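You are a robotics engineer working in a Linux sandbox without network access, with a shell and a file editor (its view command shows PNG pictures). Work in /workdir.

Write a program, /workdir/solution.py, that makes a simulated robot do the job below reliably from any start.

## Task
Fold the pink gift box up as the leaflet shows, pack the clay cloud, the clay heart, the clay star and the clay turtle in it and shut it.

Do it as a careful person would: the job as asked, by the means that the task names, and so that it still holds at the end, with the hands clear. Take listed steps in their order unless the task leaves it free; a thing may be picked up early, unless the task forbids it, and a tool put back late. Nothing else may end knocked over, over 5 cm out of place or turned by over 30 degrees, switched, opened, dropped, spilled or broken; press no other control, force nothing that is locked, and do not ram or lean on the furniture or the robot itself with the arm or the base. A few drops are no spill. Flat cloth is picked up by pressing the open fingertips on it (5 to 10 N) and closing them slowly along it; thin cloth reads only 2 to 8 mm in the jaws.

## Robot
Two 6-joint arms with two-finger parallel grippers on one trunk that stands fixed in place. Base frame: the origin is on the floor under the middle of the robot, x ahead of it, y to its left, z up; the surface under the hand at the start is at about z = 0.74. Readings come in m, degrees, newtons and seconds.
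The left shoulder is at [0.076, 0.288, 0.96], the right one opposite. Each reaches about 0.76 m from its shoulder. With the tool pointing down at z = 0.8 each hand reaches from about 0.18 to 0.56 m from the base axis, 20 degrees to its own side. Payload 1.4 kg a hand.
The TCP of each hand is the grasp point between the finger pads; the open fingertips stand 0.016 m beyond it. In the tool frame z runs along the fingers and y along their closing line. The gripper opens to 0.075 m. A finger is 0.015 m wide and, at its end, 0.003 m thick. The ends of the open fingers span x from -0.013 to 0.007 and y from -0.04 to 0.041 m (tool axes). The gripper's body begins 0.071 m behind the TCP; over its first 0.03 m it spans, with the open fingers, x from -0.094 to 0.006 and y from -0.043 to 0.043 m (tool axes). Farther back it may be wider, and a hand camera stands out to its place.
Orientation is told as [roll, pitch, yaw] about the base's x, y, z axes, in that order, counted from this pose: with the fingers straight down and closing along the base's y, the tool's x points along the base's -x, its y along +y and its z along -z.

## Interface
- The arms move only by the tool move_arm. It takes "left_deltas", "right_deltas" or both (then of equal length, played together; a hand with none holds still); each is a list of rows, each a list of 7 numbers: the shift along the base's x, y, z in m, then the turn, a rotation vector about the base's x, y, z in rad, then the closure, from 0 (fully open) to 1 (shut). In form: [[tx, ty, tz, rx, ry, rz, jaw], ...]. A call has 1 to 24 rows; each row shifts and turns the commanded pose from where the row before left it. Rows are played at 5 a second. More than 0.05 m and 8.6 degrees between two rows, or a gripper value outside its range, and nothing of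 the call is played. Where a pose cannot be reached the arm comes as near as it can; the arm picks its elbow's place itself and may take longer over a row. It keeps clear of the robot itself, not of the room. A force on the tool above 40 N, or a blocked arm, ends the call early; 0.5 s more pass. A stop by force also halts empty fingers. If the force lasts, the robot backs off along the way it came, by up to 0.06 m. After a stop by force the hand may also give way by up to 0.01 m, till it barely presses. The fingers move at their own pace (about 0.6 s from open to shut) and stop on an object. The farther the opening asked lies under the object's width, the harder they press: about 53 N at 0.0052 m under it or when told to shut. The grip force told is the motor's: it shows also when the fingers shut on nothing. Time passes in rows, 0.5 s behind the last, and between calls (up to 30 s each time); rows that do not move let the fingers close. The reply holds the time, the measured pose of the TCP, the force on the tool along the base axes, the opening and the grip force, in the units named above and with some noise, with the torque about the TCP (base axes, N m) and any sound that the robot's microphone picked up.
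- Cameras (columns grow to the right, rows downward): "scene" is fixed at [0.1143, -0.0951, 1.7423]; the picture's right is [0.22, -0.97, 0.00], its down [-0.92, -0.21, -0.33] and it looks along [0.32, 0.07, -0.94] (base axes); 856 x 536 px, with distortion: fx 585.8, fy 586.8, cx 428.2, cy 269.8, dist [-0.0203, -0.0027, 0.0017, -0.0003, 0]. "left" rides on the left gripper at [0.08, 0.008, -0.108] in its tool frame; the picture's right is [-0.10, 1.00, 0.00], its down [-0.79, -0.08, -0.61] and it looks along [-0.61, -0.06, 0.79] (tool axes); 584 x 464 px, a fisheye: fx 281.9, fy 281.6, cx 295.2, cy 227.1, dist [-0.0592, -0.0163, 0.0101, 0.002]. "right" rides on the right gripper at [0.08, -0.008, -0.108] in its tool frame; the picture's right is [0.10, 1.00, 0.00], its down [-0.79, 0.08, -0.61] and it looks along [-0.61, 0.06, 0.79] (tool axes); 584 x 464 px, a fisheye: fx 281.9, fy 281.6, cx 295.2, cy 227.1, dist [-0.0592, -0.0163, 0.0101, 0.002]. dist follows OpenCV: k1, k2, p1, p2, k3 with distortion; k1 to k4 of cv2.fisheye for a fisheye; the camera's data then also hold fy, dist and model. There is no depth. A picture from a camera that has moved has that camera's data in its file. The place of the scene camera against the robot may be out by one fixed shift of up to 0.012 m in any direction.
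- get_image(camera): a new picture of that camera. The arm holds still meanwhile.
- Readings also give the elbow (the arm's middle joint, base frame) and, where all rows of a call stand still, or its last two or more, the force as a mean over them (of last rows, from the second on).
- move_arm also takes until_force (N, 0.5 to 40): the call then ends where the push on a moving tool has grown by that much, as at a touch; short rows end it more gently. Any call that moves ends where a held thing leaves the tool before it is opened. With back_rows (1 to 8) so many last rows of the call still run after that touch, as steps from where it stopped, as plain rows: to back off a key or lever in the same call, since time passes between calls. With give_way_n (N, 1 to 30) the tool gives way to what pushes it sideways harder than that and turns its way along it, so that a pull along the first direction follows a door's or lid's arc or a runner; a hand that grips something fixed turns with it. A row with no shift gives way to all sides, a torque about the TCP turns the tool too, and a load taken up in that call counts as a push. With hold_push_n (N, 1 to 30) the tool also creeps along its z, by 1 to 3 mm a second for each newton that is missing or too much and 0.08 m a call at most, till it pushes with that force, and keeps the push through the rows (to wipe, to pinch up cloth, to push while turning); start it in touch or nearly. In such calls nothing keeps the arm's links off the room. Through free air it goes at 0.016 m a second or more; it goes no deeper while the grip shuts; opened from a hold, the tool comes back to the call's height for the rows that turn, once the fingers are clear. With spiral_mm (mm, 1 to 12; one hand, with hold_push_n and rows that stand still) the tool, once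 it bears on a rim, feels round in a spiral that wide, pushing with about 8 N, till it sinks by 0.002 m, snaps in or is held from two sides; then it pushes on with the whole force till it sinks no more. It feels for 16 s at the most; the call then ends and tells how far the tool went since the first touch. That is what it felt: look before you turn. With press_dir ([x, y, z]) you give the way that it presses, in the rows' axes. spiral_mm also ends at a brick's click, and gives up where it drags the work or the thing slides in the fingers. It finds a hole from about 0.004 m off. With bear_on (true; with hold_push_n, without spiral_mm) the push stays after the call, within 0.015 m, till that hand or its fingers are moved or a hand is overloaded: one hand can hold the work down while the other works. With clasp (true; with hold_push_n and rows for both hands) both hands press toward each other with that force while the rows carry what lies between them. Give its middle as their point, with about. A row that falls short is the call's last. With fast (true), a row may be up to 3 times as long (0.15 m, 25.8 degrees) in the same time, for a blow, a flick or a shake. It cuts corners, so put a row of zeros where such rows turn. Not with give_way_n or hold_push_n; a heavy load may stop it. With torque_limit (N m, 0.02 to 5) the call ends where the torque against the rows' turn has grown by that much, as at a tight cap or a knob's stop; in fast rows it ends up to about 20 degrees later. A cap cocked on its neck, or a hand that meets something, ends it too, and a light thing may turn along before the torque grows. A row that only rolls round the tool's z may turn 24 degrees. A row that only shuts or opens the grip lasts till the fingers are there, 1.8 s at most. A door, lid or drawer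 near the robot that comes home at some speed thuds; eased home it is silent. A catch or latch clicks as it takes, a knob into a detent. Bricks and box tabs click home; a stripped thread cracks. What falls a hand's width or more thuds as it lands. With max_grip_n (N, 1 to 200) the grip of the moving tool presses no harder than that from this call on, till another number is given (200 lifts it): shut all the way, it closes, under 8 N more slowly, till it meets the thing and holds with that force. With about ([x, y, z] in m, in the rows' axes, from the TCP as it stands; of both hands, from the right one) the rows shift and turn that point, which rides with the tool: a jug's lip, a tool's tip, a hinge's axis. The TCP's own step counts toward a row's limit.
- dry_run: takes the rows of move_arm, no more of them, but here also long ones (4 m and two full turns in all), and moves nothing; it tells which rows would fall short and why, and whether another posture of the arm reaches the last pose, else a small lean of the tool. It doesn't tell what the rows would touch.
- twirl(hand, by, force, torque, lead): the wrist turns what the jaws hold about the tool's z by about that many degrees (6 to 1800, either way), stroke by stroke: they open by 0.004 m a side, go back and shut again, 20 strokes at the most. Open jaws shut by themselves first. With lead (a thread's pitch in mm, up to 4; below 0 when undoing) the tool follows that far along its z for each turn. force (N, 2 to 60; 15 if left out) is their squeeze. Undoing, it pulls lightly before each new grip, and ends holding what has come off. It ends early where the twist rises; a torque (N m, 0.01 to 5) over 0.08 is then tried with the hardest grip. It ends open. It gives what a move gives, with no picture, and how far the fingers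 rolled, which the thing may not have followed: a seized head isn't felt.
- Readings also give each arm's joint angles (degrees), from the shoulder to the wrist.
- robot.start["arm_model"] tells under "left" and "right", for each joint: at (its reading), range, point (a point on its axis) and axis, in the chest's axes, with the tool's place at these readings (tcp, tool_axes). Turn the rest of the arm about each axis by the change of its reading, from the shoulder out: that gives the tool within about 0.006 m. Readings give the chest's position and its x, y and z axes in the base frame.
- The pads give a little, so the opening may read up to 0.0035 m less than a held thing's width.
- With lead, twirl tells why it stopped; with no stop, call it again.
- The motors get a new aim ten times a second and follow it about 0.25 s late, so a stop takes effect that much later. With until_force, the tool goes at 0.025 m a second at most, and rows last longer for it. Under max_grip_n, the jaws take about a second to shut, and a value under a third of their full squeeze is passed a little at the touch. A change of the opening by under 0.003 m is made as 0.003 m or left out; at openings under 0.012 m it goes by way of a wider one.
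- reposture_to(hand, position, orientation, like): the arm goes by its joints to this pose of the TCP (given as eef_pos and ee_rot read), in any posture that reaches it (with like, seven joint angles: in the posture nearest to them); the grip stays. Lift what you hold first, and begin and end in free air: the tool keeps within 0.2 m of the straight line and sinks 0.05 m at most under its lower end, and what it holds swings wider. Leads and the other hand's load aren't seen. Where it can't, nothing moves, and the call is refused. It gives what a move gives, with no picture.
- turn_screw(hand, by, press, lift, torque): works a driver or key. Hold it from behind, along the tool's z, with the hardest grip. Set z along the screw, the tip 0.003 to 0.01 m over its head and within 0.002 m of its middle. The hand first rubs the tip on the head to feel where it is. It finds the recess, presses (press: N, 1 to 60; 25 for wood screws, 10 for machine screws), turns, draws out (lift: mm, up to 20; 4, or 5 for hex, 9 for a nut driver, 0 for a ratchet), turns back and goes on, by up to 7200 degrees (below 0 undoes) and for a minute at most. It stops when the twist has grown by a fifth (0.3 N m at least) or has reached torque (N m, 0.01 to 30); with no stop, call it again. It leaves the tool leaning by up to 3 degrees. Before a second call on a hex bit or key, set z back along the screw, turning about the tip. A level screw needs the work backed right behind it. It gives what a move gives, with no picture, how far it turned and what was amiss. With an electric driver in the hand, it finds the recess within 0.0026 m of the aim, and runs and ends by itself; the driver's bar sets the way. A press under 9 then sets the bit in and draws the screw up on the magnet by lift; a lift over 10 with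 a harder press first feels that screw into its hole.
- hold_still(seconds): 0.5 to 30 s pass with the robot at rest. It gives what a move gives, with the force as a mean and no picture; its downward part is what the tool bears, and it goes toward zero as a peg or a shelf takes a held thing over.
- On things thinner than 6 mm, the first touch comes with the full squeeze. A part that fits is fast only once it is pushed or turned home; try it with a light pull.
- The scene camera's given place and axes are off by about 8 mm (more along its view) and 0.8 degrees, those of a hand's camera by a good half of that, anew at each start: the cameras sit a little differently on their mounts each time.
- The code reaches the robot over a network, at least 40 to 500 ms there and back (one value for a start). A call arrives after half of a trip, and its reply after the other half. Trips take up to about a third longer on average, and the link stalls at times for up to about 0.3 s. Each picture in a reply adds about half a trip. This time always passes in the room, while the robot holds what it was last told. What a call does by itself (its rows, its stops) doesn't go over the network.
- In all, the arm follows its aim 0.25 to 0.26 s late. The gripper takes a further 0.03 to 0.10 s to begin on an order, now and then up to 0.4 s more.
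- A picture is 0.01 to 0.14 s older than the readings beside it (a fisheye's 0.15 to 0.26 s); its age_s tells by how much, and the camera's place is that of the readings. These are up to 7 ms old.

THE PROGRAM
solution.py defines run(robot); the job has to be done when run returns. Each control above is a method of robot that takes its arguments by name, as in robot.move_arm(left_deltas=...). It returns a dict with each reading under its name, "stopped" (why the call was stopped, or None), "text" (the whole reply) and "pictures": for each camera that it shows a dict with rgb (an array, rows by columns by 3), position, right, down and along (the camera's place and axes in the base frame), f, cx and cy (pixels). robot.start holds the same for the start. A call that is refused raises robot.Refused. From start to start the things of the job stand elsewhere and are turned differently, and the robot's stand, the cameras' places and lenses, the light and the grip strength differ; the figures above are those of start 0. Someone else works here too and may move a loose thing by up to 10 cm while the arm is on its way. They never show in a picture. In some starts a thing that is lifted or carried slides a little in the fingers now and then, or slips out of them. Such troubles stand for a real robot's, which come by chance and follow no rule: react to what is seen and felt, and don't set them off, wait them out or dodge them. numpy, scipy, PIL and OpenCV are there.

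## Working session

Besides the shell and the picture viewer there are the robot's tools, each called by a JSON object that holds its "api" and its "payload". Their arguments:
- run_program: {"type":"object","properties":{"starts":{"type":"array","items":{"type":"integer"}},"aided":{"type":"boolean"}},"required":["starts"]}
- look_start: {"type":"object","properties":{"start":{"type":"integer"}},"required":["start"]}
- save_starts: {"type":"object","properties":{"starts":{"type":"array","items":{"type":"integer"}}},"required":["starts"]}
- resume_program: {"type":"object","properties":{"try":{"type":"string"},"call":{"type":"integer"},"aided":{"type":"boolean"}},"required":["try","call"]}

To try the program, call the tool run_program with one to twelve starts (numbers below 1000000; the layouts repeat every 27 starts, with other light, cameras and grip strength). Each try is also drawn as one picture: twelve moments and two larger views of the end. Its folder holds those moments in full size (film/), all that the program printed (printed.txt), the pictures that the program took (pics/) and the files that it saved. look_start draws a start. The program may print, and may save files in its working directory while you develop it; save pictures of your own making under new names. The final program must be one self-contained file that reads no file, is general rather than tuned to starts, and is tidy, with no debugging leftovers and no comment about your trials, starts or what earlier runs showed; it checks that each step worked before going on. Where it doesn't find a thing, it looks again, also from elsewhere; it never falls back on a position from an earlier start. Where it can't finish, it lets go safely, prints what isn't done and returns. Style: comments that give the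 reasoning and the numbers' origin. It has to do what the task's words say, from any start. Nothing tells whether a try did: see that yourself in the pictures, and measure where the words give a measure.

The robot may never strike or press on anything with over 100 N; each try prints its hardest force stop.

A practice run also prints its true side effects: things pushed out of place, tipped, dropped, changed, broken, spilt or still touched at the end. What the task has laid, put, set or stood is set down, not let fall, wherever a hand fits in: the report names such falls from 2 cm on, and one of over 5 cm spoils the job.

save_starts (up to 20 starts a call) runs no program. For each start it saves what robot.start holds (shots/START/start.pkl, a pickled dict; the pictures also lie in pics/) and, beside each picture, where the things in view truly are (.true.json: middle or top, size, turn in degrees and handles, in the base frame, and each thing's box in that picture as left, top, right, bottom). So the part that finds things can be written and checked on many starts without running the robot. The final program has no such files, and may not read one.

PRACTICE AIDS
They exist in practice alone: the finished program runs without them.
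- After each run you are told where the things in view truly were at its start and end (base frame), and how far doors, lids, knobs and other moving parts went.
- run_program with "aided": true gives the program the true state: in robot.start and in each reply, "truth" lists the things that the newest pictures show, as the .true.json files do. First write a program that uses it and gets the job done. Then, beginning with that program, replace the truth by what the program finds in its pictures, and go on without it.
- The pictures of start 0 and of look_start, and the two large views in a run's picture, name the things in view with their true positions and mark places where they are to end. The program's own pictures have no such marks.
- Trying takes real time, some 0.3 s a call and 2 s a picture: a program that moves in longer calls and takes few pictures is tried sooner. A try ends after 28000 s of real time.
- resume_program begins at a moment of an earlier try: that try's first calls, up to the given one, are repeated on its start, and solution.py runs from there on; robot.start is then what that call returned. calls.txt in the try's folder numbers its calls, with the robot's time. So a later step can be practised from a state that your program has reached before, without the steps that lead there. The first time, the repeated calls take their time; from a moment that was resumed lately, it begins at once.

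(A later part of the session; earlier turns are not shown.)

```bash
cd /workdir; cat src/c_arm.py; cat dev/x_log.py
```

```text
# ---------------------------------------------------------------------------
# The arms
# ---------------------------------------------------------------------------
OPEN = 0.075
TIP = np.array([0.0, 0.0, 0.016])  # between the fingers' ends, in tool axes
GAINS = np.array([80, 80, 80, 10, 10, 10.0])  # N m per rad by which a joint yields
LAG = np.radians([0.3, 0.55, 0.55, 0.4, 0.42, 0.38])  # how far friction keeps a joint behind
STAND = (0.18, 0.93)  # the plate that the arms stand on ends at this x and lies under this z
# The parts of a hand that stick out most, as balls: camera, the body's corners, motor, wrist, fingertips.
BULK = np.array([(0.085, 0, -0.112, 0.022), *[(x, y, -0.086, 0.016) for x in (-0.08, -0.008) for y in (-0.028, 0.028)],
                 (-0.044, 0, -0.14, 0.034), (-0.044, 0, -0.185, 0.042), (0, 0, -0.02, 0.01)])


def hand_balls(opening, tool=np.eye(4)):
    """The gripper as balls (x, y, z, radius)."""
    balls = []
    for depth in (0.001, 0.012, 0.026, 0.042, 0.06, 0.076):
        # A finger is a pyramid: its back slants by 45 degrees, its outer face by 16.
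        radius = 0.0015 + 0.145 * depth
        for x in np.linspace(0.006 - radius, radius - 0.009 - depth, 2 + int(depth / 0.018)):
            balls += [(x, s * (opening / 2 + radius), TIP[2] - depth, radius) for s in (1, -1)]
    balls += [(x, y, -0.086, 0.016) for x in (-0.08, -0.056, -0.032, -0.008) for y in (-0.028, 0, 0.028)]
    balls += [(-0.044, 0, z, 0.034) for z in (-0.115, -0.14, -0.166)]  # the motor
    balls += [(x, 0, -0.115, 0.01) for x in (0, 0.02, 0.04, 0.06)] + [BULK[0]]  # the camera on its stalk
    return moved(np.array(balls), tool)


def moved(balls, frame):
    return np.column_stack([apply(frame, balls[:, :3]), balls[:, 3]])


def apart(balls, others):
    return (cdist(balls[:, :3], others[:, :3]) - balls[:, 3:] - others[:, 3]).min(initial=1)


def from_stand(points):
    return np.maximum(points[..., 0] - STAND[0], points[..., 2] - STAND[1])


def backed(tool, distance):
    return tool @ shift([0, 0, -distance])


class Aim:
    """A pose of the tool, the force that a point of it is to put on the world there, and the jaws' opening."""

    def __init__(self, tool, force=(0, 0, 0), point=TIP, opening=None):
        self.tool, self.force, self.point = tool, np.array(force, float), np.array(point, float)
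        self.opening = opening

    def toward(self, other, share):
        opening = None if other.opening is None else self.opening + share * (other.opening - self.opening)
        return Aim(between(self.tool, other.tool, share), self.force + share * (other.force - self.force),
                   other.point, opening)

    def within(self, frame):
        """This aim, which was given in the axes of a frame."""
        return Aim(frame @ self.tool, frame[:3, :3] @ self.force, self.point, self.opening)

    def pushing(self, force):
        return Aim(self.tool, force, self.point, self.opening)


class Arm:
    def __init__(self, name, start):
        self.name = name
        self.side = 1 if name == "left" else -1
        self.chain = Chain(start["arm_model"][name], np.array(start["chest position"]))
        self.offsets = np.zeros(6)  # true joints minus read joints
        self.trim = np.zeros(6)  # what the command needs besides, as learnt from the readings
        self.note(start)
        self.mount = inverse(self.reading) @ View(start["pictures"][name]).frame
        self.wanted_opening = OPEN
        self.restart(self.reading)
        self.doubts = []

    def note(self, reply):
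        angles = Rotation.from_euler("xyz", reply[self.name + "_ee_rot"], degrees=True)
        self.reading = pose(angles.as_matrix() @ TOOL_DOWN, reply[self.name + "_eef_pos"])
        self.joints = self.chain.solve(self.reading)[0]
        self.opening, self.grip = reply[self.name + "_opening"], reply[self.name + "_gripper_force"]

    def restart(self, command):
        """After a stop, the next rows count from about this pose."""
        self.command = command
        self.goal = self.loaded = self.joints
        self.way = np.zeros(6)
        self.force, self.point = np.zeros(3), TIP
        self.doubts = [1, 1, 1 / 2, 1 / 3]

    def rebase(self):
        """In free air the tool is where it was sent. That shows it if the robot has cut rows short unnoticed."""
        miss = gap(self.chain.forward(self.goal)[0], self.reading)
        if norm(miss * [1, 1, 1, 0.2, 0.2, 0.2]) > 0.011:
            self.doubts = [1, 1 / 2, 1 / 3]
        if self.doubts:
            miss *= self.doubts.pop(0)
            self.command = pose(turn(miss[3:]) @ self.command[:3, :3], self.command[:3, 3] + miss[:3])

    @property
    def tool(self):
        return self.chain.forward(self.joints + self.offsets)[0]

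    @property
    def aim(self):
        return Aim(self.chain.forward(self.goal + self.offsets)[0], self.force, self.point, self.wanted_opening)

    def solve(self, tool):
        """True joints for a pose, and the degrees to spare; the robot limits the joints as it reads them."""
        joints, spare = self.chain.solve(tool)
        read = joints - self.offsets
        room = np.minimum(np.minimum(joints, read) - self.chain.low, self.chain.high - np.maximum(joints, read))
        return joints, np.minimum(spare, np.degrees(room.min(-1)))

    def spare(self, tool):
        return self.solve(tool)[1]

    def bearing(self, aim):
        """The joints to ask for: beyond the aim by what they yield under its force."""
        joints = self.chain.solve(aim.tool)[0]
        return joints - self.offsets + self.chain.jacobian(joints, apply(aim.tool, aim.point)) @ aim.force / GAINS

    def command_for(self, aim):
        """The pose to ask for next. It is ahead by what the joints' friction takes."""
        self.goal, self.force, self.point = self.chain.solve(aim.tool)[0] - self.offsets, aim.force, aim.point
        if aim.opening is not None:
            self.wanted_opening = aim.opening
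        loaded = self.bearing(aim)
        self.way = np.clip(self.way + (loaded - self.loaded) / np.radians(0.25), -1, 1)
        self.loaded = loaded
        return self.chain.forward(np.clip(loaded + self.trim + LAG * self.way, self.chain.low, self.chain.high))[0]

    def balls(self, joints=None, hand=None):
        """The whole arm as balls, at these true joints or where it was sent."""
        tool, (shoulder, elbow, wrist, centre), axes = self.chain.forward(
            self.goal + self.offsets if joints is None else joints)
        links = np.vstack([np.linspace(shoulder, elbow, 5)[2:], np.linspace(elbow, wrist, 6)[1:],
                           (wrist + centre) / 2])
        # The motor of the fifth joint sticks out along its axis, to 0.1 m from the wrist's centre.
        motor = np.array([[0, 0.048], [0, 0.071], [0.25, 0.071]]) @ [wrist - centre, -axes[4]] + centre
        return np.vstack([moved(hand_balls(self.wanted_opening) if hand is None else hand, tool),
                          np.column_stack([links, np.full(len(links), 0.042)]), np.column_stack([motor, [0.034] * 3])])


def route(arm, end, clearance, margin=0.02):
    """Joint waypoints to the end; near its ends a route may be as tight as they are."""
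    chain, start = arm.chain, arm.goal + arm.offsets
    ends = [(joints, clearance(joints)) for joints in (start, end)]
    levers = np.array([0.45, 0.45, 0.4, 0.25, 0.2, 0.12])  # m of the hand's way for each rad

    def length(*path):
        return norm(np.diff(path, axis=0) * levers).sum()

    def free(a, b):
        count = int(length(a, b) / 0.012) + 1
        for share in sorted(np.arange(1, count + 1) / count, key=lambda share: abs(share - 0.5)):
            joints = a + share * (b - a)
            if clearance(joints) < min(margin, *(tight - 0.002 + 0.15 * length(joints, q) for q, tight in ends)):
                return False
        return True

    def exits(joints):
        """The pose itself, and places straight back from it or above it that can be had freely."""
        tool = chain.forward(joints)[0]
        found = [[joints]]
        for way in (UP, -tool[:3, 2]):
            path = [joints]
            for distance in (0.02, 0.05, 0.09, 0.14):
                farther, spare = arm.solve(shift(way * distance) @ tool)
                if spare < 3 or not free(path[-1], farther):
                    break
                path = path + [farther]
                found.append(path)
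        return found

    outs, ins = exits(start), [path[::-1] for path in exits(end)]
    for out, back in sorted(itertools.product(outs, ins), key=lambda pair: length(*pair[0], *pair[1])):
        if free(out[-1], back[0]):
            return out + back
    # Else trees grow from both ends till they meet.
    chance = np.random.default_rng(0)
    for attempt in range(500):
        out, back = outs[chance.integers(len(outs))], ins[chance.integers(len(ins))]
        via = out[-1] + chance.random() * (back[0] - out[-1]) + chance.normal(size=6) * (0.03 + attempt / 6000) / levers
        if (via < chain.low).any() or (via > chain.high).any() or arm.spare(chain.forward(via)[0]) < 5 \
                or clearance(via) < margin:
            continue
        out, back = min(outs, key=lambda path: length(path[-1], via)), min(ins, key=lambda path: length(via, path[0]))
        there, onward = free(out[-1], via), free(via, back[0])
        outs += [out + [via]] * there
        ins += [[via] + back] * onward
        if there and onward:
            path, shorter = out + [via] + back, [start]
            while len(path) > 1:
                path = path[next((n for n in range(len(path) - 1, 1, -1) if free(path[0], path[n])), 1):]
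                shorter.append(path[0])
            return shorter
    if margin > 0.006:
        return route(arm, end, clearance, margin / 2)
    raise Trouble(f"no free way for the {arm.name} arm")


class Rig:
    """Both arms, moved by aims in the true base frame."""

    def __init__(self, robot):
        self.robot = robot
        self.left, self.right = self.arms = Arm("left", robot.start), Arm("right", robot.start)
        self.heard = ""

    def other(self, arm):
        return self.right if arm is self.left else self.left

    def move(self, paths, step=0.012, rest=0, **options):
        """Takes each arm through its aims, in step with the other; step is the way per row in m."""
        paths = {arm: aims if isinstance(aims, list) else [aims] for arm, aims in paths.items()}
        for arm, aims in paths.items():
            if arm.spare(np.array([aim.tool for aim in aims])).min() < -3:
                raise Trouble(f"the {arm.name} hand cannot reach that far")
        rows = {arm: [] for arm in paths}
        for number in range(max(map(len, paths.values()))):
            legs = {arm: (arm.aim, aims[min(number, len(aims) - 1)]) for arm, aims in paths.items()}
            count = 1 + int(max(max(norm(gap(a.tool, b.tool) * [1, 1, 1, 0.15, 0.15, 0.15]) / step,
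                                    norm(b.force - a.force) / 8) for a, b in legs.values()))
            for share in np.arange(1, count + 1) / count:
                self.add_rows(rows, {arm: arm.command_for(a.toward(b, share)) for arm, (a, b) in legs.items()})
        for _ in range(rest):
            self.add_rows(rows, {arm: arm.command for arm in paths})
        self.play(rows, options)

    @staticmethod
    def add_rows(rows, commands):
        """Rows are kept as pairs of the pose that they start from and their seven numbers."""
        deltas = {arm: gap(arm.command, command) for arm, command in commands.items()}
        # A row may be 0.05 m and 0.15 rad long.
        count = 1 + int(max(max(norm(d[:3]) / 0.049, norm(d[3:]) / 0.148) for d in deltas.values()))
        for arm, delta in deltas.items():
            row = [*map(float, delta / count), float(np.clip(1 - arm.wanted_opening / OPEN, 0, 1))]
            rows[arm] += [(between(arm.command, commands[arm], n / count), row) for n in range(count)]
            arm.command = commands[arm]

    def play(self, rows, options):
        total = len(next(iter(rows.values())))
        size = -(-total // -(-total // 24))
        for first in range(0, total, size):
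            try:
                reply = self.robot.move_arm(
                    **{arm.name + "_deltas": [row for _, row in rows[arm][first:first + size]] for arm in rows}, **options)
                why, played = reply["stopped"] or self.shortfall(reply, rows), first + size
            except self.robot.Refused as refusal:
                reply, why, played = self.robot.hold_still(seconds=0.5), str(refusal), first
            self.note(reply)
            if why:
                for arm in self.arms if reply["stopped"] else rows:
                    arm.restart(arm.reading if reply["stopped"] else rows[arm][played][0] if played < total else arm.command)
                raise Trouble(why)

    @staticmethod
    def shortfall(reply, arms):
        """Tells of rows that fell short by much. The soft arm bears a small shortfall, which is made up in free air."""
        for arm in arms:
            for key, text in reply.items():
                if key.startswith(arm.name + " hand out of reach"):
                    arm.doubts = [1, 1 / 2, 1 / 3]
                    if max(map(float, re.findall(r"short by ([\d.]+) m", text)), default=1) > 0.015:
                        return key
        return None

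    def note(self, reply):
        self.heard += reply.get("heard") or ""
        for arm in self.arms:
            arm.note(reply)

    def wait(self, seconds):
        self.note(self.robot.hold_still(seconds=seconds))

    def settle(self, arm, within=0.0015):
        """In free air: brings the fingertips nearer to their aim than friction left them."""
        for _ in range(3):
            if norm(apply(arm.tool, TIP) - apply(arm.aim.tool, TIP)) < within:
                return
            miss = np.clip(arm.goal - arm.joints, -0.02, 0.02)
            way = np.where(np.abs(miss) > np.radians(0.15), np.sign(miss), arm.way)
            # A joint that turns back gets only part of what friction may take, so that it does not overshoot.
            arm.way, arm.trim = way, np.clip(arm.trim + miss - 0.5 * LAG * (way - arm.way), -0.03, 0.03)
            self.move({arm: arm.aim}, rest=1)

    def jaws(self, arm, opening, **options):
        arm.wanted_opening = opening
        self.move({arm: arm.aim}, rest=3, **options)

    def loosely(self, arm, aims, **options):
        """A move in which card slides or snaps. The robot stops at that as at a lost load or a knock; then go on."""
        other = self.other(arm)
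        paths, hold = {arm: aims}, other.aim
        for left in (2, 1, 0):
            try:
                return self.move(paths, **options)
            except Trouble as trouble:
                if not left or "left the tool" not in str(trouble) and "40 N" not in str(trouble):
                    raise
                paths = {arm: aims[-1] if isinstance(aims, list) else aims, other: hold}

    def steer(self, arm, aim, force, most=15.0):
        """Takes a fingertip to its aim against a load, by pushing harder while it lags; gives the force it took."""
        for _ in range(3):
            self.loosely(arm, aim.pushing(force), step=0.008)
            place = apply(aim.tool, aim.point)
            miss = place - apply(arm.tool, aim.point)
            if norm(miss) < 0.002:
                break
            levers = arm.chain.jacobian(arm.joints + arm.offsets, place)
            force = force + 0.7 * np.linalg.solve(levers.T / GAINS @ levers, miss)
            force *= min(1, most / norm(force))
        return force


# ---- development logging ----
import pickle, builtins, os, traceback, time
np.set_printoptions(suppress=True,linewidth=200,precision=3)
GUARD=globals().get('GUARD',True); LOG=globals().get('LOG','log.txt'); STOP=globals().get('STOP',None); RESUME=globals().get('RESUME',None); SAVE=globals().get('SAVE','')
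def log(*a): builtins.print(*a,file=open(LOG,'a'))
def print(*a):
    log(*a)
    if LOG=='log.txt': builtins.print(' '.join(map(str,a))[:130])
TRUE_={'front wall':'front','wall top':'rim','inner wall':'inner','back wall':'back','lid flap':'flap','left lid wing':'left wing','right lid wing':'right wing'}
def short(k): return ''.join(w[0] for w in k.split()) if ' ' in k else k
def parse(T):
    out={'angles':{},'figs':{}}
    for t in T or ():
        n=t['name']
        if n=='pink gift box': out['place']=np.array([*t['centre'][:2],(t['yaw']+270)%360-180]); out['tilt']=t['tilt']
        elif n.startswith('clay'): out['figs'][n[5:]]=np.array(t['centre']); out.setdefault('yaws',{})[n[5:]]=(t['yaw'],t.get('tilt'))
        elif 'now' in t: out['angles'][TRUE_.get(n[14:],n[14:])]=t['now']
    return out
class Counted:
    def __init__(s,robot,n=0): s.r=robot; s.n=n; s.start=robot.start; s.Refused=robot.Refused; s.clock=0; s.truth=None; s.moves=[]; s.job=None
    def __getattr__(s,k):
        def f(**kw):
            s.n+=1; r=getattr(s.r,k)(**kw); s.clock=r.get('clock',s.clock)
            if k=='get_image': s.truth=r.get('truth'); s.pic={a:b for a,b in r['pictures'][kw['camera']].items() if a!='rgb' or SAVE}
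            elif k!='dry_run':
                ex={a:b for a,b in r.items() if not a.startswith(('left_','right_','chest','left joints','right joints')) and a not in('text','clock','truth','pictures','stops so far') and not a.startswith(('stopped in','head pan','hardest press')) and b}
                if ex: log('   !!',s.n,str(ex)[:300])
                fr=[f.name for f in traceback.extract_stack()[:-1] if f.name not in('play','move','work','run','<lambda>','f','<module>')][-3:]
                s.moves.append(dict(n=s.n,clock=s.clock,by=fr,r={a:b for a,b in r.items() if a.startswith(('left_','right_'))},card=s.job.card and (s.job.card.frame,s.job.card.angles),aim={a.name:(a.aim.tool,a.force,a.point,a.wanted_opening,a.offsets) for a in s.job.arms}))
            return r
        return f
LOOKS=[]
_picture=Sight.picture
def picture(s,arm,pic=None):
    p=_picture(s,arm,pic); r=s.robot; p.truth=parse(r.truth)
    p.entry=dict(n=r.n,cam=arm.name if arm else 'scene',pic=r.pic,truth=p.truth,arms={a.name:(a.joints,a.goal,a.offsets,a.mount,a.opening,a.wanted_opening) for a in s.arms}); LOOKS.append(p.entry); return p
Sight.picture=picture
def errors(s,T):
    d=flat_place(s.card.frame)-T.get('place',flat_place(s.card.frame)); d[2]=(d[2]+180)%360-180
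    return d,{k:s.card.angles[k]-v for k,v in T['angles'].items()}
_fit=Sight.fit_all; FITS=[]
def fit(s,*a): FITS.append(_fit(s,*a)); return FITS[-1]
Sight.fit_all=fit
_study=Sight.study
def study(s,ps,*a):
    p=ps[0]; p.entry['prior']=(s.state.copy(),s.covariance.copy()); p.entry['held']=bool(s.holder); p.entry['with']=[q.entry['n'] for q in ps]; FITS.clear(); ok=_study(s,ps,*a); T=dict(angles={})
    for q in ps[::-1]: T['angles'].update(q.truth['angles']); T.update({k:v for k,v in q.truth.items() if k!='angles'})
    d,da=errors(s,T); p.entry['post']=s.state.copy(); f=max(FITS,key=lambda f:f.score)
    log('   look',s.robot.n,''.join(q.entry['cam'][0] for q in ps),'BAD' if not ok else 'ok' if f.good else 'fair','%d/%d'%(f.right,f.wrong),*(['x%d'%len(FITS)] if len(FITS)>1 else []),(d*[1e3,1e3,1]).round().astype(int),*(['tilt',T['tilt']] if T.get('tilt',0)>1 else []),' '.join('%s=%.0f%+.0f'%(short(k),T['angles'][k],v) for k,v in da.items() if abs(v)>4.5))
    return ok
Sight.study=study
_choose=Worker.choose
def choose(s,*a,**k):
    t=time.time(); p=_choose(s,*a,**k); w,h=p.way,p.helper
    log('   plan',getattr(w,'name',''),w.arm.name,flat_place(p.frame).round(2),'score %.2f'%p.score,h and (h.wall,round(h.cost,2)),'%.1fs'%(time.time()-t)); return p
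Worker.choose=choose
_allows=Worker.robot_allows
def allows(s,*a):
    ok=_allows(s,*a)
    if not ok: log('   refused by dry run')
    return ok
Worker.robot_allows=allows
def peek(s,arm,tag):
    s.robot.get_image(camera=arm.name if arm else 'scene'); T=parse(s.robot.truth); LOOKS.append(dict(n=s.robot.n,cam=arm.name if arm else 'scene',pic=s.robot.pic,truth=T,arms={a.name:(a.joints,a.goal,a.offsets,a.mount,a.opening,a.wanted_opening) for a in s.arms}))
    d,da=errors(s,T); log('   peek',s.robot.n,tag,(d*[1e3,1e3,1]).round().astype(int),'tilt',T.get('tilt'),' '.join('%s=%.0f'%(short(k),v) for k,v in sorted(T['angles'].items()) if abs(v)>3))
if globals().get('PEEK'):
    def wrap(cls,name,when):
        f=getattr(cls,name)
        def g(s,*a,**k):
            if name=='wait':
                f(s,*a,**k)
                if a[0]>=DWELL: peek(s,s.holder and s.other(s.holder.arm) if 'crease' in [x.name for x in traceback.extract_stack()] else s.holder and s.holder.arm,'dwell')
                return
            peek(s,a[0],name); return f(s,*a,**k)
        setattr(cls,name,g)
    wrap(Worker,'clamp',0); wrap(Rig,'wait',1)
if globals().get('STEERPEEK'):
    _steer=Rig.steer
    def steer(s,arm,*a,**k):
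        f=_steer(s,arm,*a,**k); peek(s,arm,'steer'); return f
    Rig.steer=steer
    _loosely=Rig.loosely
    def loosely(s,arm,*a,**k):
        _loosely(s,arm,*a,**k)
        if traceback.extract_stack()[-2].name=='lock': peek(s,arm,'squeeze op %.1f g %.1f'%(arm.opening*1e3,arm.grip))
    Rig.loosely=loosely
    _off=Worker.lift_off
    def off(s,arm):
        if traceback.extract_stack()[-2].name in('lock','shut'): peek(s,arm,'off')
        _off(s,arm)
    Worker.lift_off=off
    _leave=Worker.open_and_leave
    def leave(s,arm):
        if 'front' in [x.name for x in traceback.extract_stack()]: peek(s,arm,'leave')
        _leave(s,arm)
    Worker.open_and_leave=leave
if globals().get('MOVEPEEK'):
    _move=Rig.move
    def move(s,paths,*a,**k):
        _move(s,paths,*a,**k); st=[x.name for x in traceback.extract_stack()[-3:-1]]
        if st[1] in MOVEPEEK or st[1]=='loosely' and st[0] in MOVEPEEK: peek(s,None,'move')
    Rig.move=move
_check=Packer.check_figure
def check(s,arm,name):
    T=parse(s.robot.truth); line=traceback.extract_stack()[-2].lineno; first=getattr(s,'lastcheck',1e9)>=line; s.lastcheck=line
    if first and name in T['figs']:
        y=np.degrees(np.arctan2(*arm.tool[1::-1,1])); s.graspline='   grasp %d %s %s rel %.0f lean %.0f tilt %s at %s tipz %.1f op'%(s.robot.n,name,arm.name,(y-T['yaws'][name][0])%180,np.degrees(np.arccos(-arm.tool[2,2])),T['yaws'][name][1],(apply(inverse(arm.tool),T['figs'][name])*1e3).round(1),(apply(arm.tool,TIP)[2]-TABLE)*1e3)
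    elif first: s.graspline='   grasp ?'
    log(s.graspline if first else '      then','%.1f g %.0f'%(arm.opening*1e3,arm.grip)); _check(arm,name)
Packer.check_figure=check
_rebase=Arm.rebase
def rebase(s):
    miss=gap(s.chain.forward(s.goal)[0],s.reading)
    if norm(miss*[1,1,1,.2,.2,.2])>.008: log('   rebase',JOB.robot.n,s.name,(miss[:3]*1e3).round(),np.degrees(miss[3:]).round(1))
    _rebase(s)
Arm.rebase=rebase
_withdraw=Job.withdraw; TROUBLES=[]
def withdraw(s):
    e=sys.exc_info()
    if e[2]: TROUBLES.append(1); log('   at',s.robot.n,[(f.name,f.lineno) for f in traceback.extract_tb(e[2])[1:]])
    _withdraw(s)
Job.withdraw=withdraw
import sys
_next=Job.next_step
def dump(s): pickle.dump(dict(looks=LOOKS,moves=s.robot.moves),open(SAVE+'log.pkl','wb'))
def next_step(s):
    step=_next(s); r=s.robot; T=parse(r.truth)
    if s.card:
        log('  state',flat_place(s.card.frame).round(3),' '.join('%s=%.0f'%(short(k),a) for k,a in s.card.angles.items() if abs(a)>3))
        if step and ('aside' in step[0] or 'pack' in step[0] or 'first' in step[0]):
            for e in LOOKS: T['figs'].update(e['truth']['figs'])
            log('  figs',' '.join('%s %s%s'%(k,(f.place[:2]*1e3).round().astype(int),((f.place-T['figs'].get(k,f.place))[:2]*1e3).round().astype(int)) for k,f in s.figures.items()))
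        if len(LOOKS)==13 and not RESUME: log('  survey',(errors(s,LOOKS[0]['truth'])[0]*[1e3,1e3,1]).round(),'leaflet',s.leaflet and (np.array([s.leaflet[1][0],[s.leaflet[1][0,0],s.leaflet[1][1,1]]])@s.leaflet[0]).ravel().round(2),'left_end %.2f'%s.left_end,[np.degrees(a.offsets).round(1).tolist() for a in s.arms])
    log('STEP',r.n,'t=%.0f'%r.clock,step and step[0]); dump(s)
    s.robot=None; pickle.dump(s,open(SAVE+'job%d.pkl'%r.n,'wb')) if not SAVE else None; s.robot=r
    if STOP and step and STOP(s,r,step[0]): print('DEV STOP before',step[0]); raise SystemExit_
    return step
Job.next_step=next_step
class Loader(pickle.Unpickler):
    def find_class(s,m,n): return globals()[n] if n in('Job','Arm','Chain','Card','Figure','Way','Stance') else super().find_class(m,n)
def _reduce(s):
    return dict.fromkeys,([],),None
class Saver(pickle.Pickler):
    def persistent_id(s,o): return o.__name__ if isinstance(o,type) and o.__name__ in('Job','Arm','Chain','Card','Figure','Way','Stance') else None
Loader.persistent_load=lambda s,n: globals()[n]
_dump=pickle.dump
class pickle_:
    load=staticmethod(lambda f: Loader(f).load()); dump=staticmethod(lambda o,f: Saver(f).dump(o))
pickle=pickle_
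_init=Job.__init__
def init(s,robot):
    global RESUME
    if isinstance(RESUME,list):
        def dist(c):
            L=[m for m in pickle.load(open('/workdir/runs/%s/log.pkl'%c[0],'rb'))['moves'] if m['n']<=c[1]][-1]
            return abs(L['clock']-robot.start['clock'])/100+sum(norm(np.subtract(L['r'][k],robot.start[k])) for k in('left_eef_pos','right_eef_pos'))*10
        RESUME=min(RESUME,key=dist); log('resumed',RESUME)
    if RESUME:
        s.__dict__.update(pickle.load(open('/workdir/runs/%s/job%d.pkl'%RESUME,'rb')).__dict__); s.robot=Counted(robot,RESUME[1])
        s.fickle=0
        for a in s.arms if not getattr(s,'mid',None) else (): a.doubts=[1,1/2,1/3]
    else: _init(s,Counted(robot))
    s.robot.job=s; globals()['JOB']=s
Job.__init__=init
_lock=Folder.lock
def lock(s,arm,stance):
    r=s.robot; s.mid=(arm,stance); log('MID',r.n); s.robot=None
    if not SAVE: pickle.dump(s,open('job%d.pkl'%r.n,'wb'))
    s.robot=r; s.mid=None; _lock(s,arm,stance)
Folder.lock=lock
_next2=Job.next_step
def next2(s):
    if getattr(s,'mid',None): m=s.mid; return 'rolling the front over',lambda: s.lock(*m),['front','rim','inner']
    return _next2(s)
Job.next_step=next2
_run=run
class SystemExit_(Exception): pass
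def run(robot):
    try: _run(robot)
    except SystemExit_: pass
    except Exception: print(traceback.format_exc()[-1200:])
    dump(JOB)
if globals().get('NOPACK'):
    _next3=Job.next_step
    def next3(s):
        if s.card and s.locked and s.card.angles['flap']>60: s.taken=set(FIGURES)
        return _next3(s)
    Job.next_step=next3
```

```bash
cd /workdir; cat src/d_sight.py
```

```text
# ---------------------------------------------------------------------------
# Seeing. One Kalman filter holds the card's place and creases together with
# the errors of the arms' readings and of the cameras' places. It is fed with
# the edges of the pink card, which each picture is searched for near where
# the filter expects them.
# ---------------------------------------------------------------------------
PLACE, CREASES = slice(0, 3), slice(3, 17)
TILT = slice(59, 62)  # a hand that holds the light card may lift and tip it a little
# For each hand: lasting errors of the joints, errors of this posture only, and the camera's mount.
ERRORS = {"left": slice(17, 35), "right": slice(35, 53), "scene": slice(53, 59)}
POSTURE = np.radians([0.12, 0.15, 0.15, 0.35, 0.35, 0.35])
HAND_SPREAD = [*np.radians([1.8, 1.2, 1.2, 3.3, 3, 3]), *POSTURE, *[0.0013] * 3, *[0.006] * 3]
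SPREAD = np.array([0.015, 0.015, 0.07, *[0.004] * 14, *HAND_SPREAD * 2, *[0.008] * 3, *[0.014] * 3, *[1e-4] * 3])
FIGURE_HEIGHT = 0.018
EDGE_ON = 0.1  # sine of the angle under which a panel is too thin to show its colour
# Where creases may have come to rest when their step went wrong; those that are worked together are tried together.
RESTS = {("front", "rim", "inner"): [(0, 0, 0), (22, 0, 0), (45, 0, 0), (45, 30, 20), (55, 60, 55), (90, 85, 95)],
         ("back", "lid"): [(0, 0), (18, 0), (35, 0), (50, 0), (20, 45), (45, 25), (45, 50), (70, 70), (88, 90)]}
RESTS |= {(name,): [-8, 15, 40, 65, 88] for name in FOLDS if name not in sum(RESTS, ())}
TRAY = [name for name in FOLDS if name.endswith(("side", "front ear", "front", "rim", "inner"))]  # square once locked


def lineage(name):
    return [name] + lineage(PANELS[name].parent) if name else []


CARRIED_BY = np.array([[fold in lineage(name) for fold in FOLDS] for name in NAMES])


def sample(image, pixels, outside):
    return cv2.remap(image.astype("float32"), pixels.astype("float32"), None, cv2.INTER_LINEAR, borderValue=outside)


def twists(axes, pivots):
    """For turns about these axes: the turn, and the speed of the point at the origin."""
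    return np.hstack([axes, np.cross(pivots, axes)])


class Picture(View):
    """A picture sorted into pink, unknown (the robot is in the way) and the rest."""

    def __init__(self, picture, arm, blockers):
        super().__init__(picture)
        self.arm, self.joints = arm, arm and arm.joints
        self.errors = ERRORS[arm.name if arm else "scene"]
        rgb = cv2.GaussianBlur(self.rgb.astype("float32"), (0, 0), 0.8)
        self.magenta = rgb @ np.float32([1, -2, 1])
        red, green, blue = np.moveaxis(np.log(rgb + 4), -1, 0)
        # A colour cast trades red for blue, so their sum tells the card (0.39) from the table (0) in any light.
        vivid = np.ptp(rgb, axis=-1) > 14
        self.colours = {"heart": vivid & (red - green > 0.95), "star": vivid & (green - blue > 0.65) & (red > green),
                        "turtle": vivid & (green - red > 0.2) & (green - blue > 0.2),
                        "cloud": vivid & (blue - red > 0.1) & (green - blue < 0.1)}
        self.pink = vivid & (red + blue - 2 * green > 0.22) & (red - green > 0.18) & ~self.colours["heart"]
        self.bright = bright = rgb.max(-1)
        coloured = self.pink | np.any(list(self.colours.values()), 0)
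        self.dark = (bright < 0.36 * np.percentile(bright, 88)) & ~coloured
        arms, near = np.zeros((2, *bright.shape), "uint8")
        for *place, radius in moved(blockers, inverse(self.frame)):
            if place[2] > 0.03:
                scale = self.focal[0] / (norm(place) if self.fisheye else place[2])
                for mask, more in ((arms, 0.012), (near, 0.05)):
                    cv2.circle(mask, tuple(map(int, self.project(np.array(place)))), int((radius + more) * scale), 1, -1)
        # Deep shadow is as dark as the robot, which in a hand's picture fills the part from the fingertips down.
        near[int(self.project(apply(inverse(arm.mount), TIP))[1]) - 35 if arm else 0:] = 1
        border = ndimage.binary_dilation(ndimage.binary_opening(bright < 8, iterations=3), iterations=6)
        self.unknown = self.dark & (near > 0) | (arms > 0) & ~coloured | border

    def fingertips(self, expected):
        """The pixels of the two open fingertips: the top of the black that rises from below."""
        found = []
        for centre in expected:
            steps = np.arange(-30, 30, 0.25)
            patch = sample(self.rgb[..., 0], centre + np.stack(np.meshgrid(steps, steps), -1), 0)
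            parts = ndimage.label(patch < np.percentile(patch, [2, 70]).mean())[0]
            rows, columns = np.nonzero(parts == np.bincount(parts[-1], parts[-1] > 0).argmax())
            found.append(centre + [steps[columns[rows < rows.min() + 8]].mean(), steps[rows.min()]])
        return np.array(found)


class Edges:
    """Where a picture should show pink card end: against the room, or at a cut edge, which shows grey."""

    def __init__(self, card, camera, picture):
        eye, frames = camera[:3, 3], card.onto[EDGE_PANEL]
        face = CARD * (apply(card.into, eye)[EDGE_PANEL, 2] > CARD / 2)
        local = EDGE_POINT + np.where(EDGE_CUT, face, CARD / 2)[:, None] * UP
        points = np.einsum("nij,nj->ni", frames[:, :3, :3], local) + frames[:, :3, 3]
        normals = np.einsum("nij,nj->ni", frames[:, :3, :3], EDGE_NORMAL)
        rays, far = unit(points - eye), norm(points - eye)
        tangents = np.cross(frames[:, :3, 2], normals)
        across = unit(np.cross(tangents, rays))
        across *= np.sign(dot(across, normals))[:, None]
        points = points + across * (CARD / 2 * ~EDGE_CUT)[:, None]  # a crease is round

        def pixels(points):
            return picture.project(apply(inverse(camera), points))

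        centres = pixels(points)
        outward = unit(pixels(points + 1e-4 * tangents) - centres + 1e-9)[:, ::-1] * [1, -1]
        scale = dot(pixels(points + 1e-4 * across) - centres, outward) / 1e-4  # pixels for each m
        outward, scale = outward * np.sign(scale)[:, None], np.abs(scale) + 1e-6
        aside = across * (0.003 + 2.5 / scale.clip(100))[:, None]
        inside, outside = card.ranges(eye, points - aside), card.ranges(eye, points + aside)
        grey = CARD * np.maximum(0, -dot(normals, rays)) * EDGE_CUT * scale
        facing = np.abs(dot(frames[:, :3, 2], rays))
        shown = ((card.ranges(eye, points) > 1 - 0.004 / far) & ((outside == np.inf) | (grey > 1.6))
                 & ((inside < np.inf) | (facing < EDGE_ON) & (grey > 1.6))
                 & ((points - eye) @ camera[:3, 2] > 0.25 * far)
                 & (centres > 2).all(1) & (centres < np.array(picture.pink.shape[::-1]) - 3).all(1))
        self.picture, self.panels, self.free = picture, EDGE_PANEL[shown], outside[shown] == np.inf
        self.centres, self.outward, self.scale, self.grey = centres[shown], outward[shown], scale[shown], grey[shown]
        self.facing = facing[shown]
        self.levers = np.hstack([np.cross(points, across), across])[shown] * self.scale[:, None]

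    def along(self, image, steps, outside=0):
        return sample(image, self.centres[:, None] + steps[..., None] * self.outward[:, None], outside)

    def find(self, widths):
        """For each point, how many pixels farther out the likeliest end of pink lies; nan if there is none."""
        picture, most = self.picture, int(2.5 * widths.max()) + 2
        steps = np.arange(-most, most + 1.0)
        drop = self.along(picture.magenta, steps - 1) - self.along(picture.magenta, steps + 1)
        share = drop / np.maximum(self.along(picture.magenta, steps - 2.5), 15)
        beyond = steps + self.grey[:, None] + 4
        fits = ((drop >= np.maximum(np.roll(drop, 1, 1), np.roll(drop, -1, 1))) & (share > 0.2)
                & (self.along(picture.pink, steps - 2.5) > 0.6) & (self.along(picture.unknown, beyond, 1) < 0.4)
                & ((self.along(picture.pink, beyond) < 0.4) | ~self.free[:, None]))
        # A panel seen edge-on shows no colour; it is a dark line, which can be told only against a light ground.
        rise = self.along(picture.bright, beyond - 3) - self.along(picture.bright, beyond - 5)
        darker = rise / np.maximum(self.along(picture.bright, beyond), 15)
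        line = ((rise >= np.maximum(np.roll(rise, 1, 1), np.roll(rise, -1, 1))) & (darker > 0.15) & self.free[:, None]
                & (self.along(picture.pink | picture.unknown, beyond, 1) < 0.4) & (self.along(picture.unknown, beyond - 9) < 0.4))
        drop, share, fits = np.where(self.facing[:, None] < EDGE_ON, [rise, darker, line], [drop, share, fits])
        scores = fits * np.minimum(share, 0.45) * np.exp(-0.5 * (steps / widths[:, None]) ** 2)
        rows, best = np.arange(len(scores)), scores[:, 1:-1].argmax(1) + 1
        before, peak, after = (drop[rows, best + k] for k in (-1, 0, 1))
        fine = np.clip(0.5 * (before - after) / (before - 2 * peak + after - 1e-6), -0.5, 0.5)
        return np.where(scores[rows, best] > 0.01, steps[best] + fine, np.nan)

    def verdict(self):
        """How many points the picture bears out, and how many it belies."""
        slack = 2.5 + 0.0015 * self.scale
        steps = np.column_stack([-slack, slack + self.grey + 1])
        pink = self.along(self.picture.pink, steps) > 0.5
        known = self.along(self.picture.unknown, steps, 1) < 0.5
        met = np.abs(self.find(np.full(len(slack), 2.5))) < slack
        wrong = known[:, 0] & ~pink[:, 0] & (self.facing > 0.2) | self.free & pink[:, 1]
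        lineless = ~self.free & pink.all(1) & (self.grey > 2.5)
        return met.sum(), (wrong & ~met).sum() + 0.5 * (lineless & ~met).sum()


class Figure:
    """A clay figure as seen: its middle, the ground that it covers around that, and how unsure its place is."""
    radius = 0.024

    def __init__(self, place, ground, spread):
        self.place, self.ground, self.spread = place, ground, spread

    def awkwardness(self, yaw):
        """For jaws that close across this yaw: it is best to take it where it is narrow and its flanks are parallel."""
        along, across = (self.ground @ about(UP, yaw))[:, :2].T
        widths = [np.ptp(across[np.abs(along - middle) < 0.004]) if (np.abs(along - middle) < 0.004).any() else 0
                  for middle in (-0.005, 0.005)]
        return (max(widths) + abs(widths[0] - widths[1])) / 0.1


class Fit(collections.namedtuple("Fit", "right wrong state covariance")):
    """A state of the filter, and how many points of the card's edges the pictures bear out and belie."""

    @property
    def score(self):
        return self.right - 2 * self.wrong

    @property
    def good(self):
        return self.wrong <= 0.14 * self.right + 2

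    @property
    def fair(self):
        """Panels seen edge-on belie some points even at their true place."""
        return self.wrong <= 0.33 * self.right + 4


class Sight(Rig):
    def __init__(self, robot):
        super().__init__(robot)
        self.state, self.covariance = np.zeros(len(SPREAD)), np.diag(SPREAD ** 2)
        self.card = None
        self.figures = {}
        self.taken = set()  # names of the figures that are in a hand or packed, and not looked for
        self.leaflet = None
        self.wall = 0.45  # the table's left end may stand at a wall; the left arm's foot needs this much room
        self.holder = None  # how a hand holds the card by a wall, if one does

    @property
    def locked(self):
        """Whether the inner wall's tabs have gone into the floor."""
        return "click" in self.heard

    @staticmethod
    def card_of(state, flat=False):
        height, *tilt = state[TILT] * (not flat)
        frame = pose(turn([*tilt, 0]) @ about(UP, np.degrees(state[2])), [*state[:2], TABLE + height])
        return Card(frame, dict(zip(FOLDS, np.degrees(state[CREASES]))))

    def camera(self, picture, state=None):
        """The camera's true pose, and how it moves with each of its errors."""
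        errors = (self.state if state is None else state)[picture.errors]
        if picture.arm:
            chain = picture.arm.chain
            tool, points, axes = chain.forward(picture.joints + errors[:6] + errors[6:12])
            moves = [twists(axes, np.array([chain.foot, *points, points[3]]))] * 2
            # The fingertips are seen, so the camera's mount can only be turned about them.
            pivot, mount = tool @ shift(TIP), shift(-TIP) @ picture.arm.mount
        else:
            pivot, mount, moves = picture.frame, np.eye(4), []
        axes = pivot[:3, :3].T
        moves += [np.hstack([0 * axes, axes]), twists(axes, pivot[:3, 3])]
        return pivot @ pose(turn(errors[-3:]), errors[-6:-3]) @ mount, np.vstack(moves)

    def fit(self, picture, mean, covariance):
        """Iterated Kalman update; the search for edges narrows from round to round."""
        state, prior = mean.copy(), np.linalg.inv(covariance)
        for number in range(10):
            card, (camera, moves) = self.card_of(state), self.camera(picture, state)
            edges = Edges(card, camera, picture)
            if len(edges.panels) < 5:
                return Fit(0, 0, mean, covariance)
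            hinges = np.array([card.axes(name) for name in FOLDS])
            slopes = np.zeros((len(edges.panels), len(state)))
            shifts, turns = edges.levers[:, 3:], edges.levers @ twists(np.eye(3), card.frame[:3, 3]).T
            slopes[:, PLACE] = np.column_stack([shifts[:, :2], turns[:, 2]])
            slopes[:, TILT] = np.column_stack([shifts[:, 2], turns[:, :2]])
            slopes[:, CREASES] = edges.levers @ twists(-hinges[:, :3, 1], hinges[:, :3, 3]).T * CARRIED_BY[edges.panels]
            slopes[:, picture.errors] = -edges.levers @ moves.T
            widths = np.clip(np.sqrt(dot(slopes @ covariance, slopes)).clip(max=22) * 1.3 * 0.68 ** number, 1.6, None)
            misses = edges.find(widths)
            found, misses, step = np.isfinite(misses), np.nan_to_num(misses), 0 * state
            # Neighbouring points share their errors, so each counts as three times as unsure as it is.
            noise = 9 * (0.6 ** 2 + (0.0006 * edges.scale) ** 2) + widths ** 2
            for _ in range(4):
                weights = found / noise / (1 + ((misses - slopes @ step) / widths) ** 2) ** 2
                information = prior + slopes.T * weights @ slopes
                step = np.linalg.solve(information, slopes.T @ (weights * misses) + prior @ (mean - state))
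            state = state + step
        return Fit(*Edges(self.card_of(state), self.camera(picture, state)[0], picture).verdict(),
                   state, np.linalg.inv(information))

    def fit_all(self, pictures, state, covariance):
        """One picture after the other; nothing is learnt from those that do not fit."""
        fits = []
        for picture in pictures:
            if picture.arm:
                state, covariance = self.reset(picture.errors.start + np.arange(6, 12), 0, POSTURE, state, covariance)
            fits.append(self.fit(picture, state, covariance))
            if fits[-1].fair:
                state, covariance = fits[-1][2:]
        return Fit(sum(fit.right for fit in fits), sum(fit.wrong for fit in fits), state, covariance)

    def reset(self, index, value, spread, state=None, covariance=None):
        """The filter's state with some of its parts known anew."""
        state = (self.state if state is None else state).copy()
        covariance = (self.covariance if covariance is None else covariance).copy()
        index = np.arange(len(state))[index]
        covariance[index], covariance[:, index] = 0, 0
        state[index], covariance[index, index] = value, np.square(spread)
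        return state, covariance

    def seeds(self, pictures, around, far, turned):
        """The few places within this distance and turn that put most of the card on pink."""
        shape = Card(np.eye(4), self.card.angles if self.card else None)
        points = np.vstack([apply(shape.frames[name], 0.8 * panel.rim[::2] + 0.2 * panel.rim.mean(0))
                            for name, panel in PANELS.items()])
        steps = np.linspace(-far, far, 25)
        places = around + np.array(list(itertools.product(steps, steps, np.arange(-turned, turned + 1, 6))))
        scores = np.zeros(len(places))
        for picture in pictures:
            worth = cv2.GaussianBlur(np.where(picture.pink, 1.0, -1.5 * ~picture.unknown), (0, 0), 4)
            frames = inverse(self.camera(picture)[0]) @ place_at(*places.T)
            for part in np.array_split(np.arange(len(places)), 1 + len(places) // 3000):
                scores[part] += sample(worth, picture.project(apply(frames[part], points)), 0).sum(1)
        found = []
        for _ in range(3):
            found.append(places[scores.argmax()])
            scores[norm((places - found[-1]) / [0.03, 0.03, 15]) < 1] = -np.inf
        return [place * [1, 1, np.pi / 180] for place in found]

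    def study(self, pictures, far=0.12, turned=30):
        """Fits the card to pictures; tells whether it is there as believed, or within this distance and turn."""
        state, covariance = self.reset(TILT, 0, [0.005, 0.05, 0.05] if self.holder else 1e-4)
        best = self.fit_creases(pictures, state, covariance)
        if not best.good:
            looser = np.zeros(len(state))
            looser[PLACE], looser[CREASES] = [0.008, 0.008, 0.05], np.radians(4 + 4 * (np.abs(state[CREASES]) > 0.1))
            looser[[CREASES.start + FOLDS.index(name) for name in TRAY if self.locked]] = 0
            looser[TILT] = np.array([0.008, 0.1, 0.1]) * bool(self.holder)
            back = np.radians(7) * np.eye(len(state))[CREASES.start + FOLDS.index("back")]
            for sign in (0, 1, -1) if self.card.angles["back"] > 12 else [0]:
                fit = self.fit_creases(pictures, state + sign * back, covariance + np.diag(looser ** 2))
                best = fit if fit.score > best.score + 10 else best
        if not best.good:
            for seed in self.seeds(pictures, flat_place(self.card.frame), far, turned):
                fit = self.fit_creases(pictures, *self.reset(PLACE, seed, [0.012, 0.012, 0.07], state, covariance))
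                if fit.good and fit.right > 45 and fit.score > best.score + 25:
                    best = fit
        if best.fair:
            self.adopt(best)
        return best.fair

    def adopt(self, fit):
        self.state, self.covariance = fit[2:]
        self.card = self.card_of(self.state, flat=True)
        for arm in self.arms:
            arm.offsets = self.state[ERRORS[arm.name]][:12].reshape(2, 6).sum(0)

    def fit_creases(self, pictures, *prior):
        """Creases that are all but unknown are tried at each of their likely rests."""
        best = self.fit_all(pictures, *prior)
        for names, rests in RESTS.items():
            index = [CREASES.start + FOLDS.index(name) for name in names]
            if prior[1][index, index].max() > np.radians(20) ** 2:
                fits = [self.fit_all(pictures, *self.reset(index, np.radians(rest), 0.2, *prior)) for rest in rests]
                scores = [fit.score for fit in fits]
                if np.ptp(scores) > 12 and max(scores) > best.score + 10:
                    best = fits[np.argmax(scores)]
                    prior = self.reset(index, best.state[index], 0.15, *prior)
        return best

    def believe(self, card, spread=0.003, loose=(), doubt=7):
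        """After a deed: the card should now be like this, give or take this far, and some degrees in changed creases."""
        self.state[PLACE] = flat_place(card.frame) * [1, 1, np.pi / 180]
        self.covariance[PLACE, PLACE] += np.diag([1, 1, 60]) * spread ** 2
        for index, name in enumerate(FOLDS, CREASES.start):
            if self.locked and name in TRAY:
                self.state, self.covariance = self.reset([index], np.pi / 2, np.radians(2 if name in ("rim", "inner") else 0.5))
            elif name in loose or abs(card.angles[name] - self.card.angles[name]) > 0.5:
                self.state, self.covariance = self.reset([index], np.radians(card.angles[name]), np.radians(doubt))
            elif max(card.angles.values()) > 10:
                # The lid's own weight and the least touch shift where the back wall rests.
                self.covariance[index, index] += np.radians(2.5 if name == "back" else 0.7) ** 2
        self.card = self.card_of(self.state, flat=True)

    def picture(self, arm, picture=None):
        name = arm.name if arm else "scene"
        if picture is None:
            if arm:
                self.wait(0.5)  # a hand's picture is a quarter of a second old
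            picture = self.robot.get_image(camera=name)["pictures"][name]
        return Picture(picture, arm, np.vstack([other.balls() for other in self.arms if other is not arm]))

    def look(self, arm, strict=True):
        """Looks with a hand's camera, or with the scene's; gives the names of the figures seen."""
        picture = self.picture(arm)
        self.believe(self.card, 0.001)
        found, seen = self.study([picture]), self.spot_figures(picture)
        if strict and not found:
            raise Trouble("the card does not look as it should")
        return seen

    def mount_camera(self, arm, pictures):
        """Shifts the camera's mount till the open fingertips are where the pictures show them."""
        tips = TIP + np.array([[0.006, side * (arm.opening / 2 + 0.0025), 0] for side in (1, -1)])
        expected = pictures[0].project(apply(inverse(arm.mount), tips))
        pixels = np.median([picture.fingertips(expected) for picture in pictures], 0)
        rays = pictures[0].rays(pixels) @ arm.mount[:3, :3].T
        across = np.eye(3) - rays[:, :, None] * rays[:, None]
        place = np.linalg.solve(across.sum(0), np.einsum("kij,kj->i", across, tips))
        if norm(place - arm.mount[:3, 3]) < 0.025:
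            arm.mount = pose(arm.mount[:3, :3], place)

    def find_blank(self, pictures):
        """Searches the table for the flat blank, and learns the arms' errors from its known cut."""
        fits, seeds = [], []
        for x, y, heading in self.seeds(pictures[:3], np.array([0.4, 0, 0]), 0.24, 177):
            # Turned end for end about a point 0.07 m toward the lid, the blank covers nearly the same ground.
            seeds += [(x, y, heading), (x + 0.14 * np.cos(heading), y + 0.14 * np.sin(heading), heading + np.pi)]
        for seed in seeds:
            seed = *seed[:2], (seed[2] + np.pi) % (2 * np.pi) - np.pi
            fits.append(self.fit_all(pictures, self.reset(PLACE, seed, 0, 0 * SPREAD)[0], np.diag(SPREAD ** 2)))
            if fits[-1].wrong < 0.08 * fits[-1].right:
                break
        best = max(fits, key=lambda fit: fit.score)
        if not best.good or best.score < 300:
            raise Trouble("the flat blank is not to be seen")
        self.adopt(best)

    def spot_figures(self, picture):
        """Notes the figures that this picture shows better than they were known, or elsewhere; gives their names."""
        camera, seen = self.camera(picture)[0], []

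        def on_table(pixels):
            rays = picture.rays(pixels) @ camera[:3, :3].T
            far = (TABLE + FIGURE_HEIGHT / 2 + 0.001 - camera[2, 3]) / np.minimum(rays[:, 2], -1e-3)
            return camera[:3, 3] + far[:, None] * rays, far, rays

        for name, mask in picture.colours.items():
            parts = ndimage.label(ndimage.binary_closing(mask, iterations=2))[0]
            sizes = np.bincount(parts.ravel())
            for part in np.argsort(-sizes[1:])[:4] + 1 if name not in self.taken else ():
                blob = parts == part
                pixels = np.argwhere(blob)[:, ::-1]
                (place,), (far,), (ray,) = on_table([pixels.mean(0)])
                # From above a figure covers some 10 square cm, from the side 5.
                area = len(pixels) * (far / picture.focal[0]) ** 2
                if len(pixels) < 14 or not 2e-4 < area < 25e-4 or not (0.1 < place[0] < 0.9 and abs(place[1]) < 0.7):
                    continue
                ring = ndimage.binary_dilation(blob, iterations=4) & ~ndimage.binary_dilation(blob)
                hidden = picture.dark[ring].mean() > 0.08 or area < 4.5e-4 or blob[[0, -1]].any() or blob[:, [0, -1]].any()
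                spread = 0.001 + 0.012 * far / ray[2] ** 2 + 0.012 * hidden
                known = self.figures.get(name)
                if not known or spread < 1.3 * known.spread or norm(place - known.place) > 2 * (spread + known.spread):
                    self.figures[name] = Figure(place, on_table(pixels)[0] - place, spread)
                seen.append(name)
                break
        return seen

    def find_leaflet(self, pictures):
        """Triangulates its print, and gives those points. It stands like a tent, 0.4 m wide; it counts as a block."""
        sift, features, points = cv2.SIFT_create(contrastThreshold=0.02), [], [np.zeros((0, 3))]
        for picture in pictures:
            mask = ~ndimage.binary_dilation(ndimage.binary_opening(picture.unknown, iterations=3), iterations=5)
            spots, marks = sift.detectAndCompute(cv2.cvtColor(picture.rgb, cv2.COLOR_RGB2GRAY), mask.astype("uint8"))
            if len(spots) > 10:
                camera = self.camera(picture)[0]
                features.append((camera[:3, 3], picture.rays([spot.pt for spot in spots]) @ camera[:3, :3].T, marks))
        for (a, rays, marks), (b, others, more) in itertools.combinations(features, 2):
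            # Only rays that lie in one plane with both cameras can meet.
            unlike = cdist(marks, more) + 1e4 * (np.abs(unit(np.cross(b - a, rays)) @ others.T) > 0.02)
            first, second = np.sort(unlike, 1)[:, :2].T
            matched = (first < 0.7 * second) & (first < 230)
            rays, others = rays[matched], others[unlike.argmin(1)[matched]]
            normals = np.cross(rays, others)
            far = dot(np.cross(b - a, others), normals) / (dot(normals, normals) + 1e-12)
            points.append((a + far[:, None] * rays)[(far > 0.1) & (norm(normals) > 0.15)])
        points = np.vstack(points)
        points = points[((points > [0.36, -0.8, TABLE + 0.02]) & (points < [1.15, 0.8, TABLE + 0.3])).all(1)]
        chance, best = np.random.default_rng(0), np.zeros((0, 3))
        for _ in range(400 * (len(points) > 20)):
            a, b, c = points[chance.choice(len(points), 3, replace=False)]
            normal = unit(np.cross(b - a, c - a) + 1e-12)
            near = points[(np.abs((points - a) @ normal) < 0.012) & (norm(points - a) < 0.45)]
            if abs(normal[2]) < 0.6 and len(near) > len(best):
                best = near
        best = best[(cdist(best, best) < 0.05).sum(1) > 3]
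        if len(best) < 20:
            return best[:0]
        normal = np.linalg.svd(best - best.mean(0), full_matrices=False)[2][2]
        normal *= -np.sign(normal[2])  # the board leans back
        axes = np.array([unit(normal[:2]), unit(normal[1::-1] * [-1, 1])])
        foot = (best.mean(0) @ normal - TABLE * normal[2]) / norm(normal[:2])
        along = best[:, :2] @ axes[1]
        offsets = along - along[:, None]
        fitting = (offsets >= 0) & (offsets < 0.43)
        printed = fitting[fitting.sum(1).argmax()]
        low, high = along[printed].min(), along[printed].max()
        rim = max(0.015, 0.4 - (high - low))
        self.leaflet = axes, np.array([[foot - 0.005, low - rim], [foot + 0.2, high + rim]])
        return best[printed]

    def from_room(self, points):
        """How far these points are from the wall and from the leaflet, which is 0.29 m high at most and leans back."""
        back = 0.2 * (points[..., 2] - TABLE)
        if self.leaflet is None:
            beside = 0.52 + back - points[..., 0]  # till it is found, keep to the near half of the table
        else:
            axes, (low, high) = self.leaflet
            local = points[..., :2] @ axes.T - back[..., None] * [1, 0]
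            beside = norm(np.maximum(np.maximum(low - local, local - high), 0))
        return np.minimum(np.maximum(beside, points[..., 2] - TABLE - 0.29), self.wall - points[..., 1])
```

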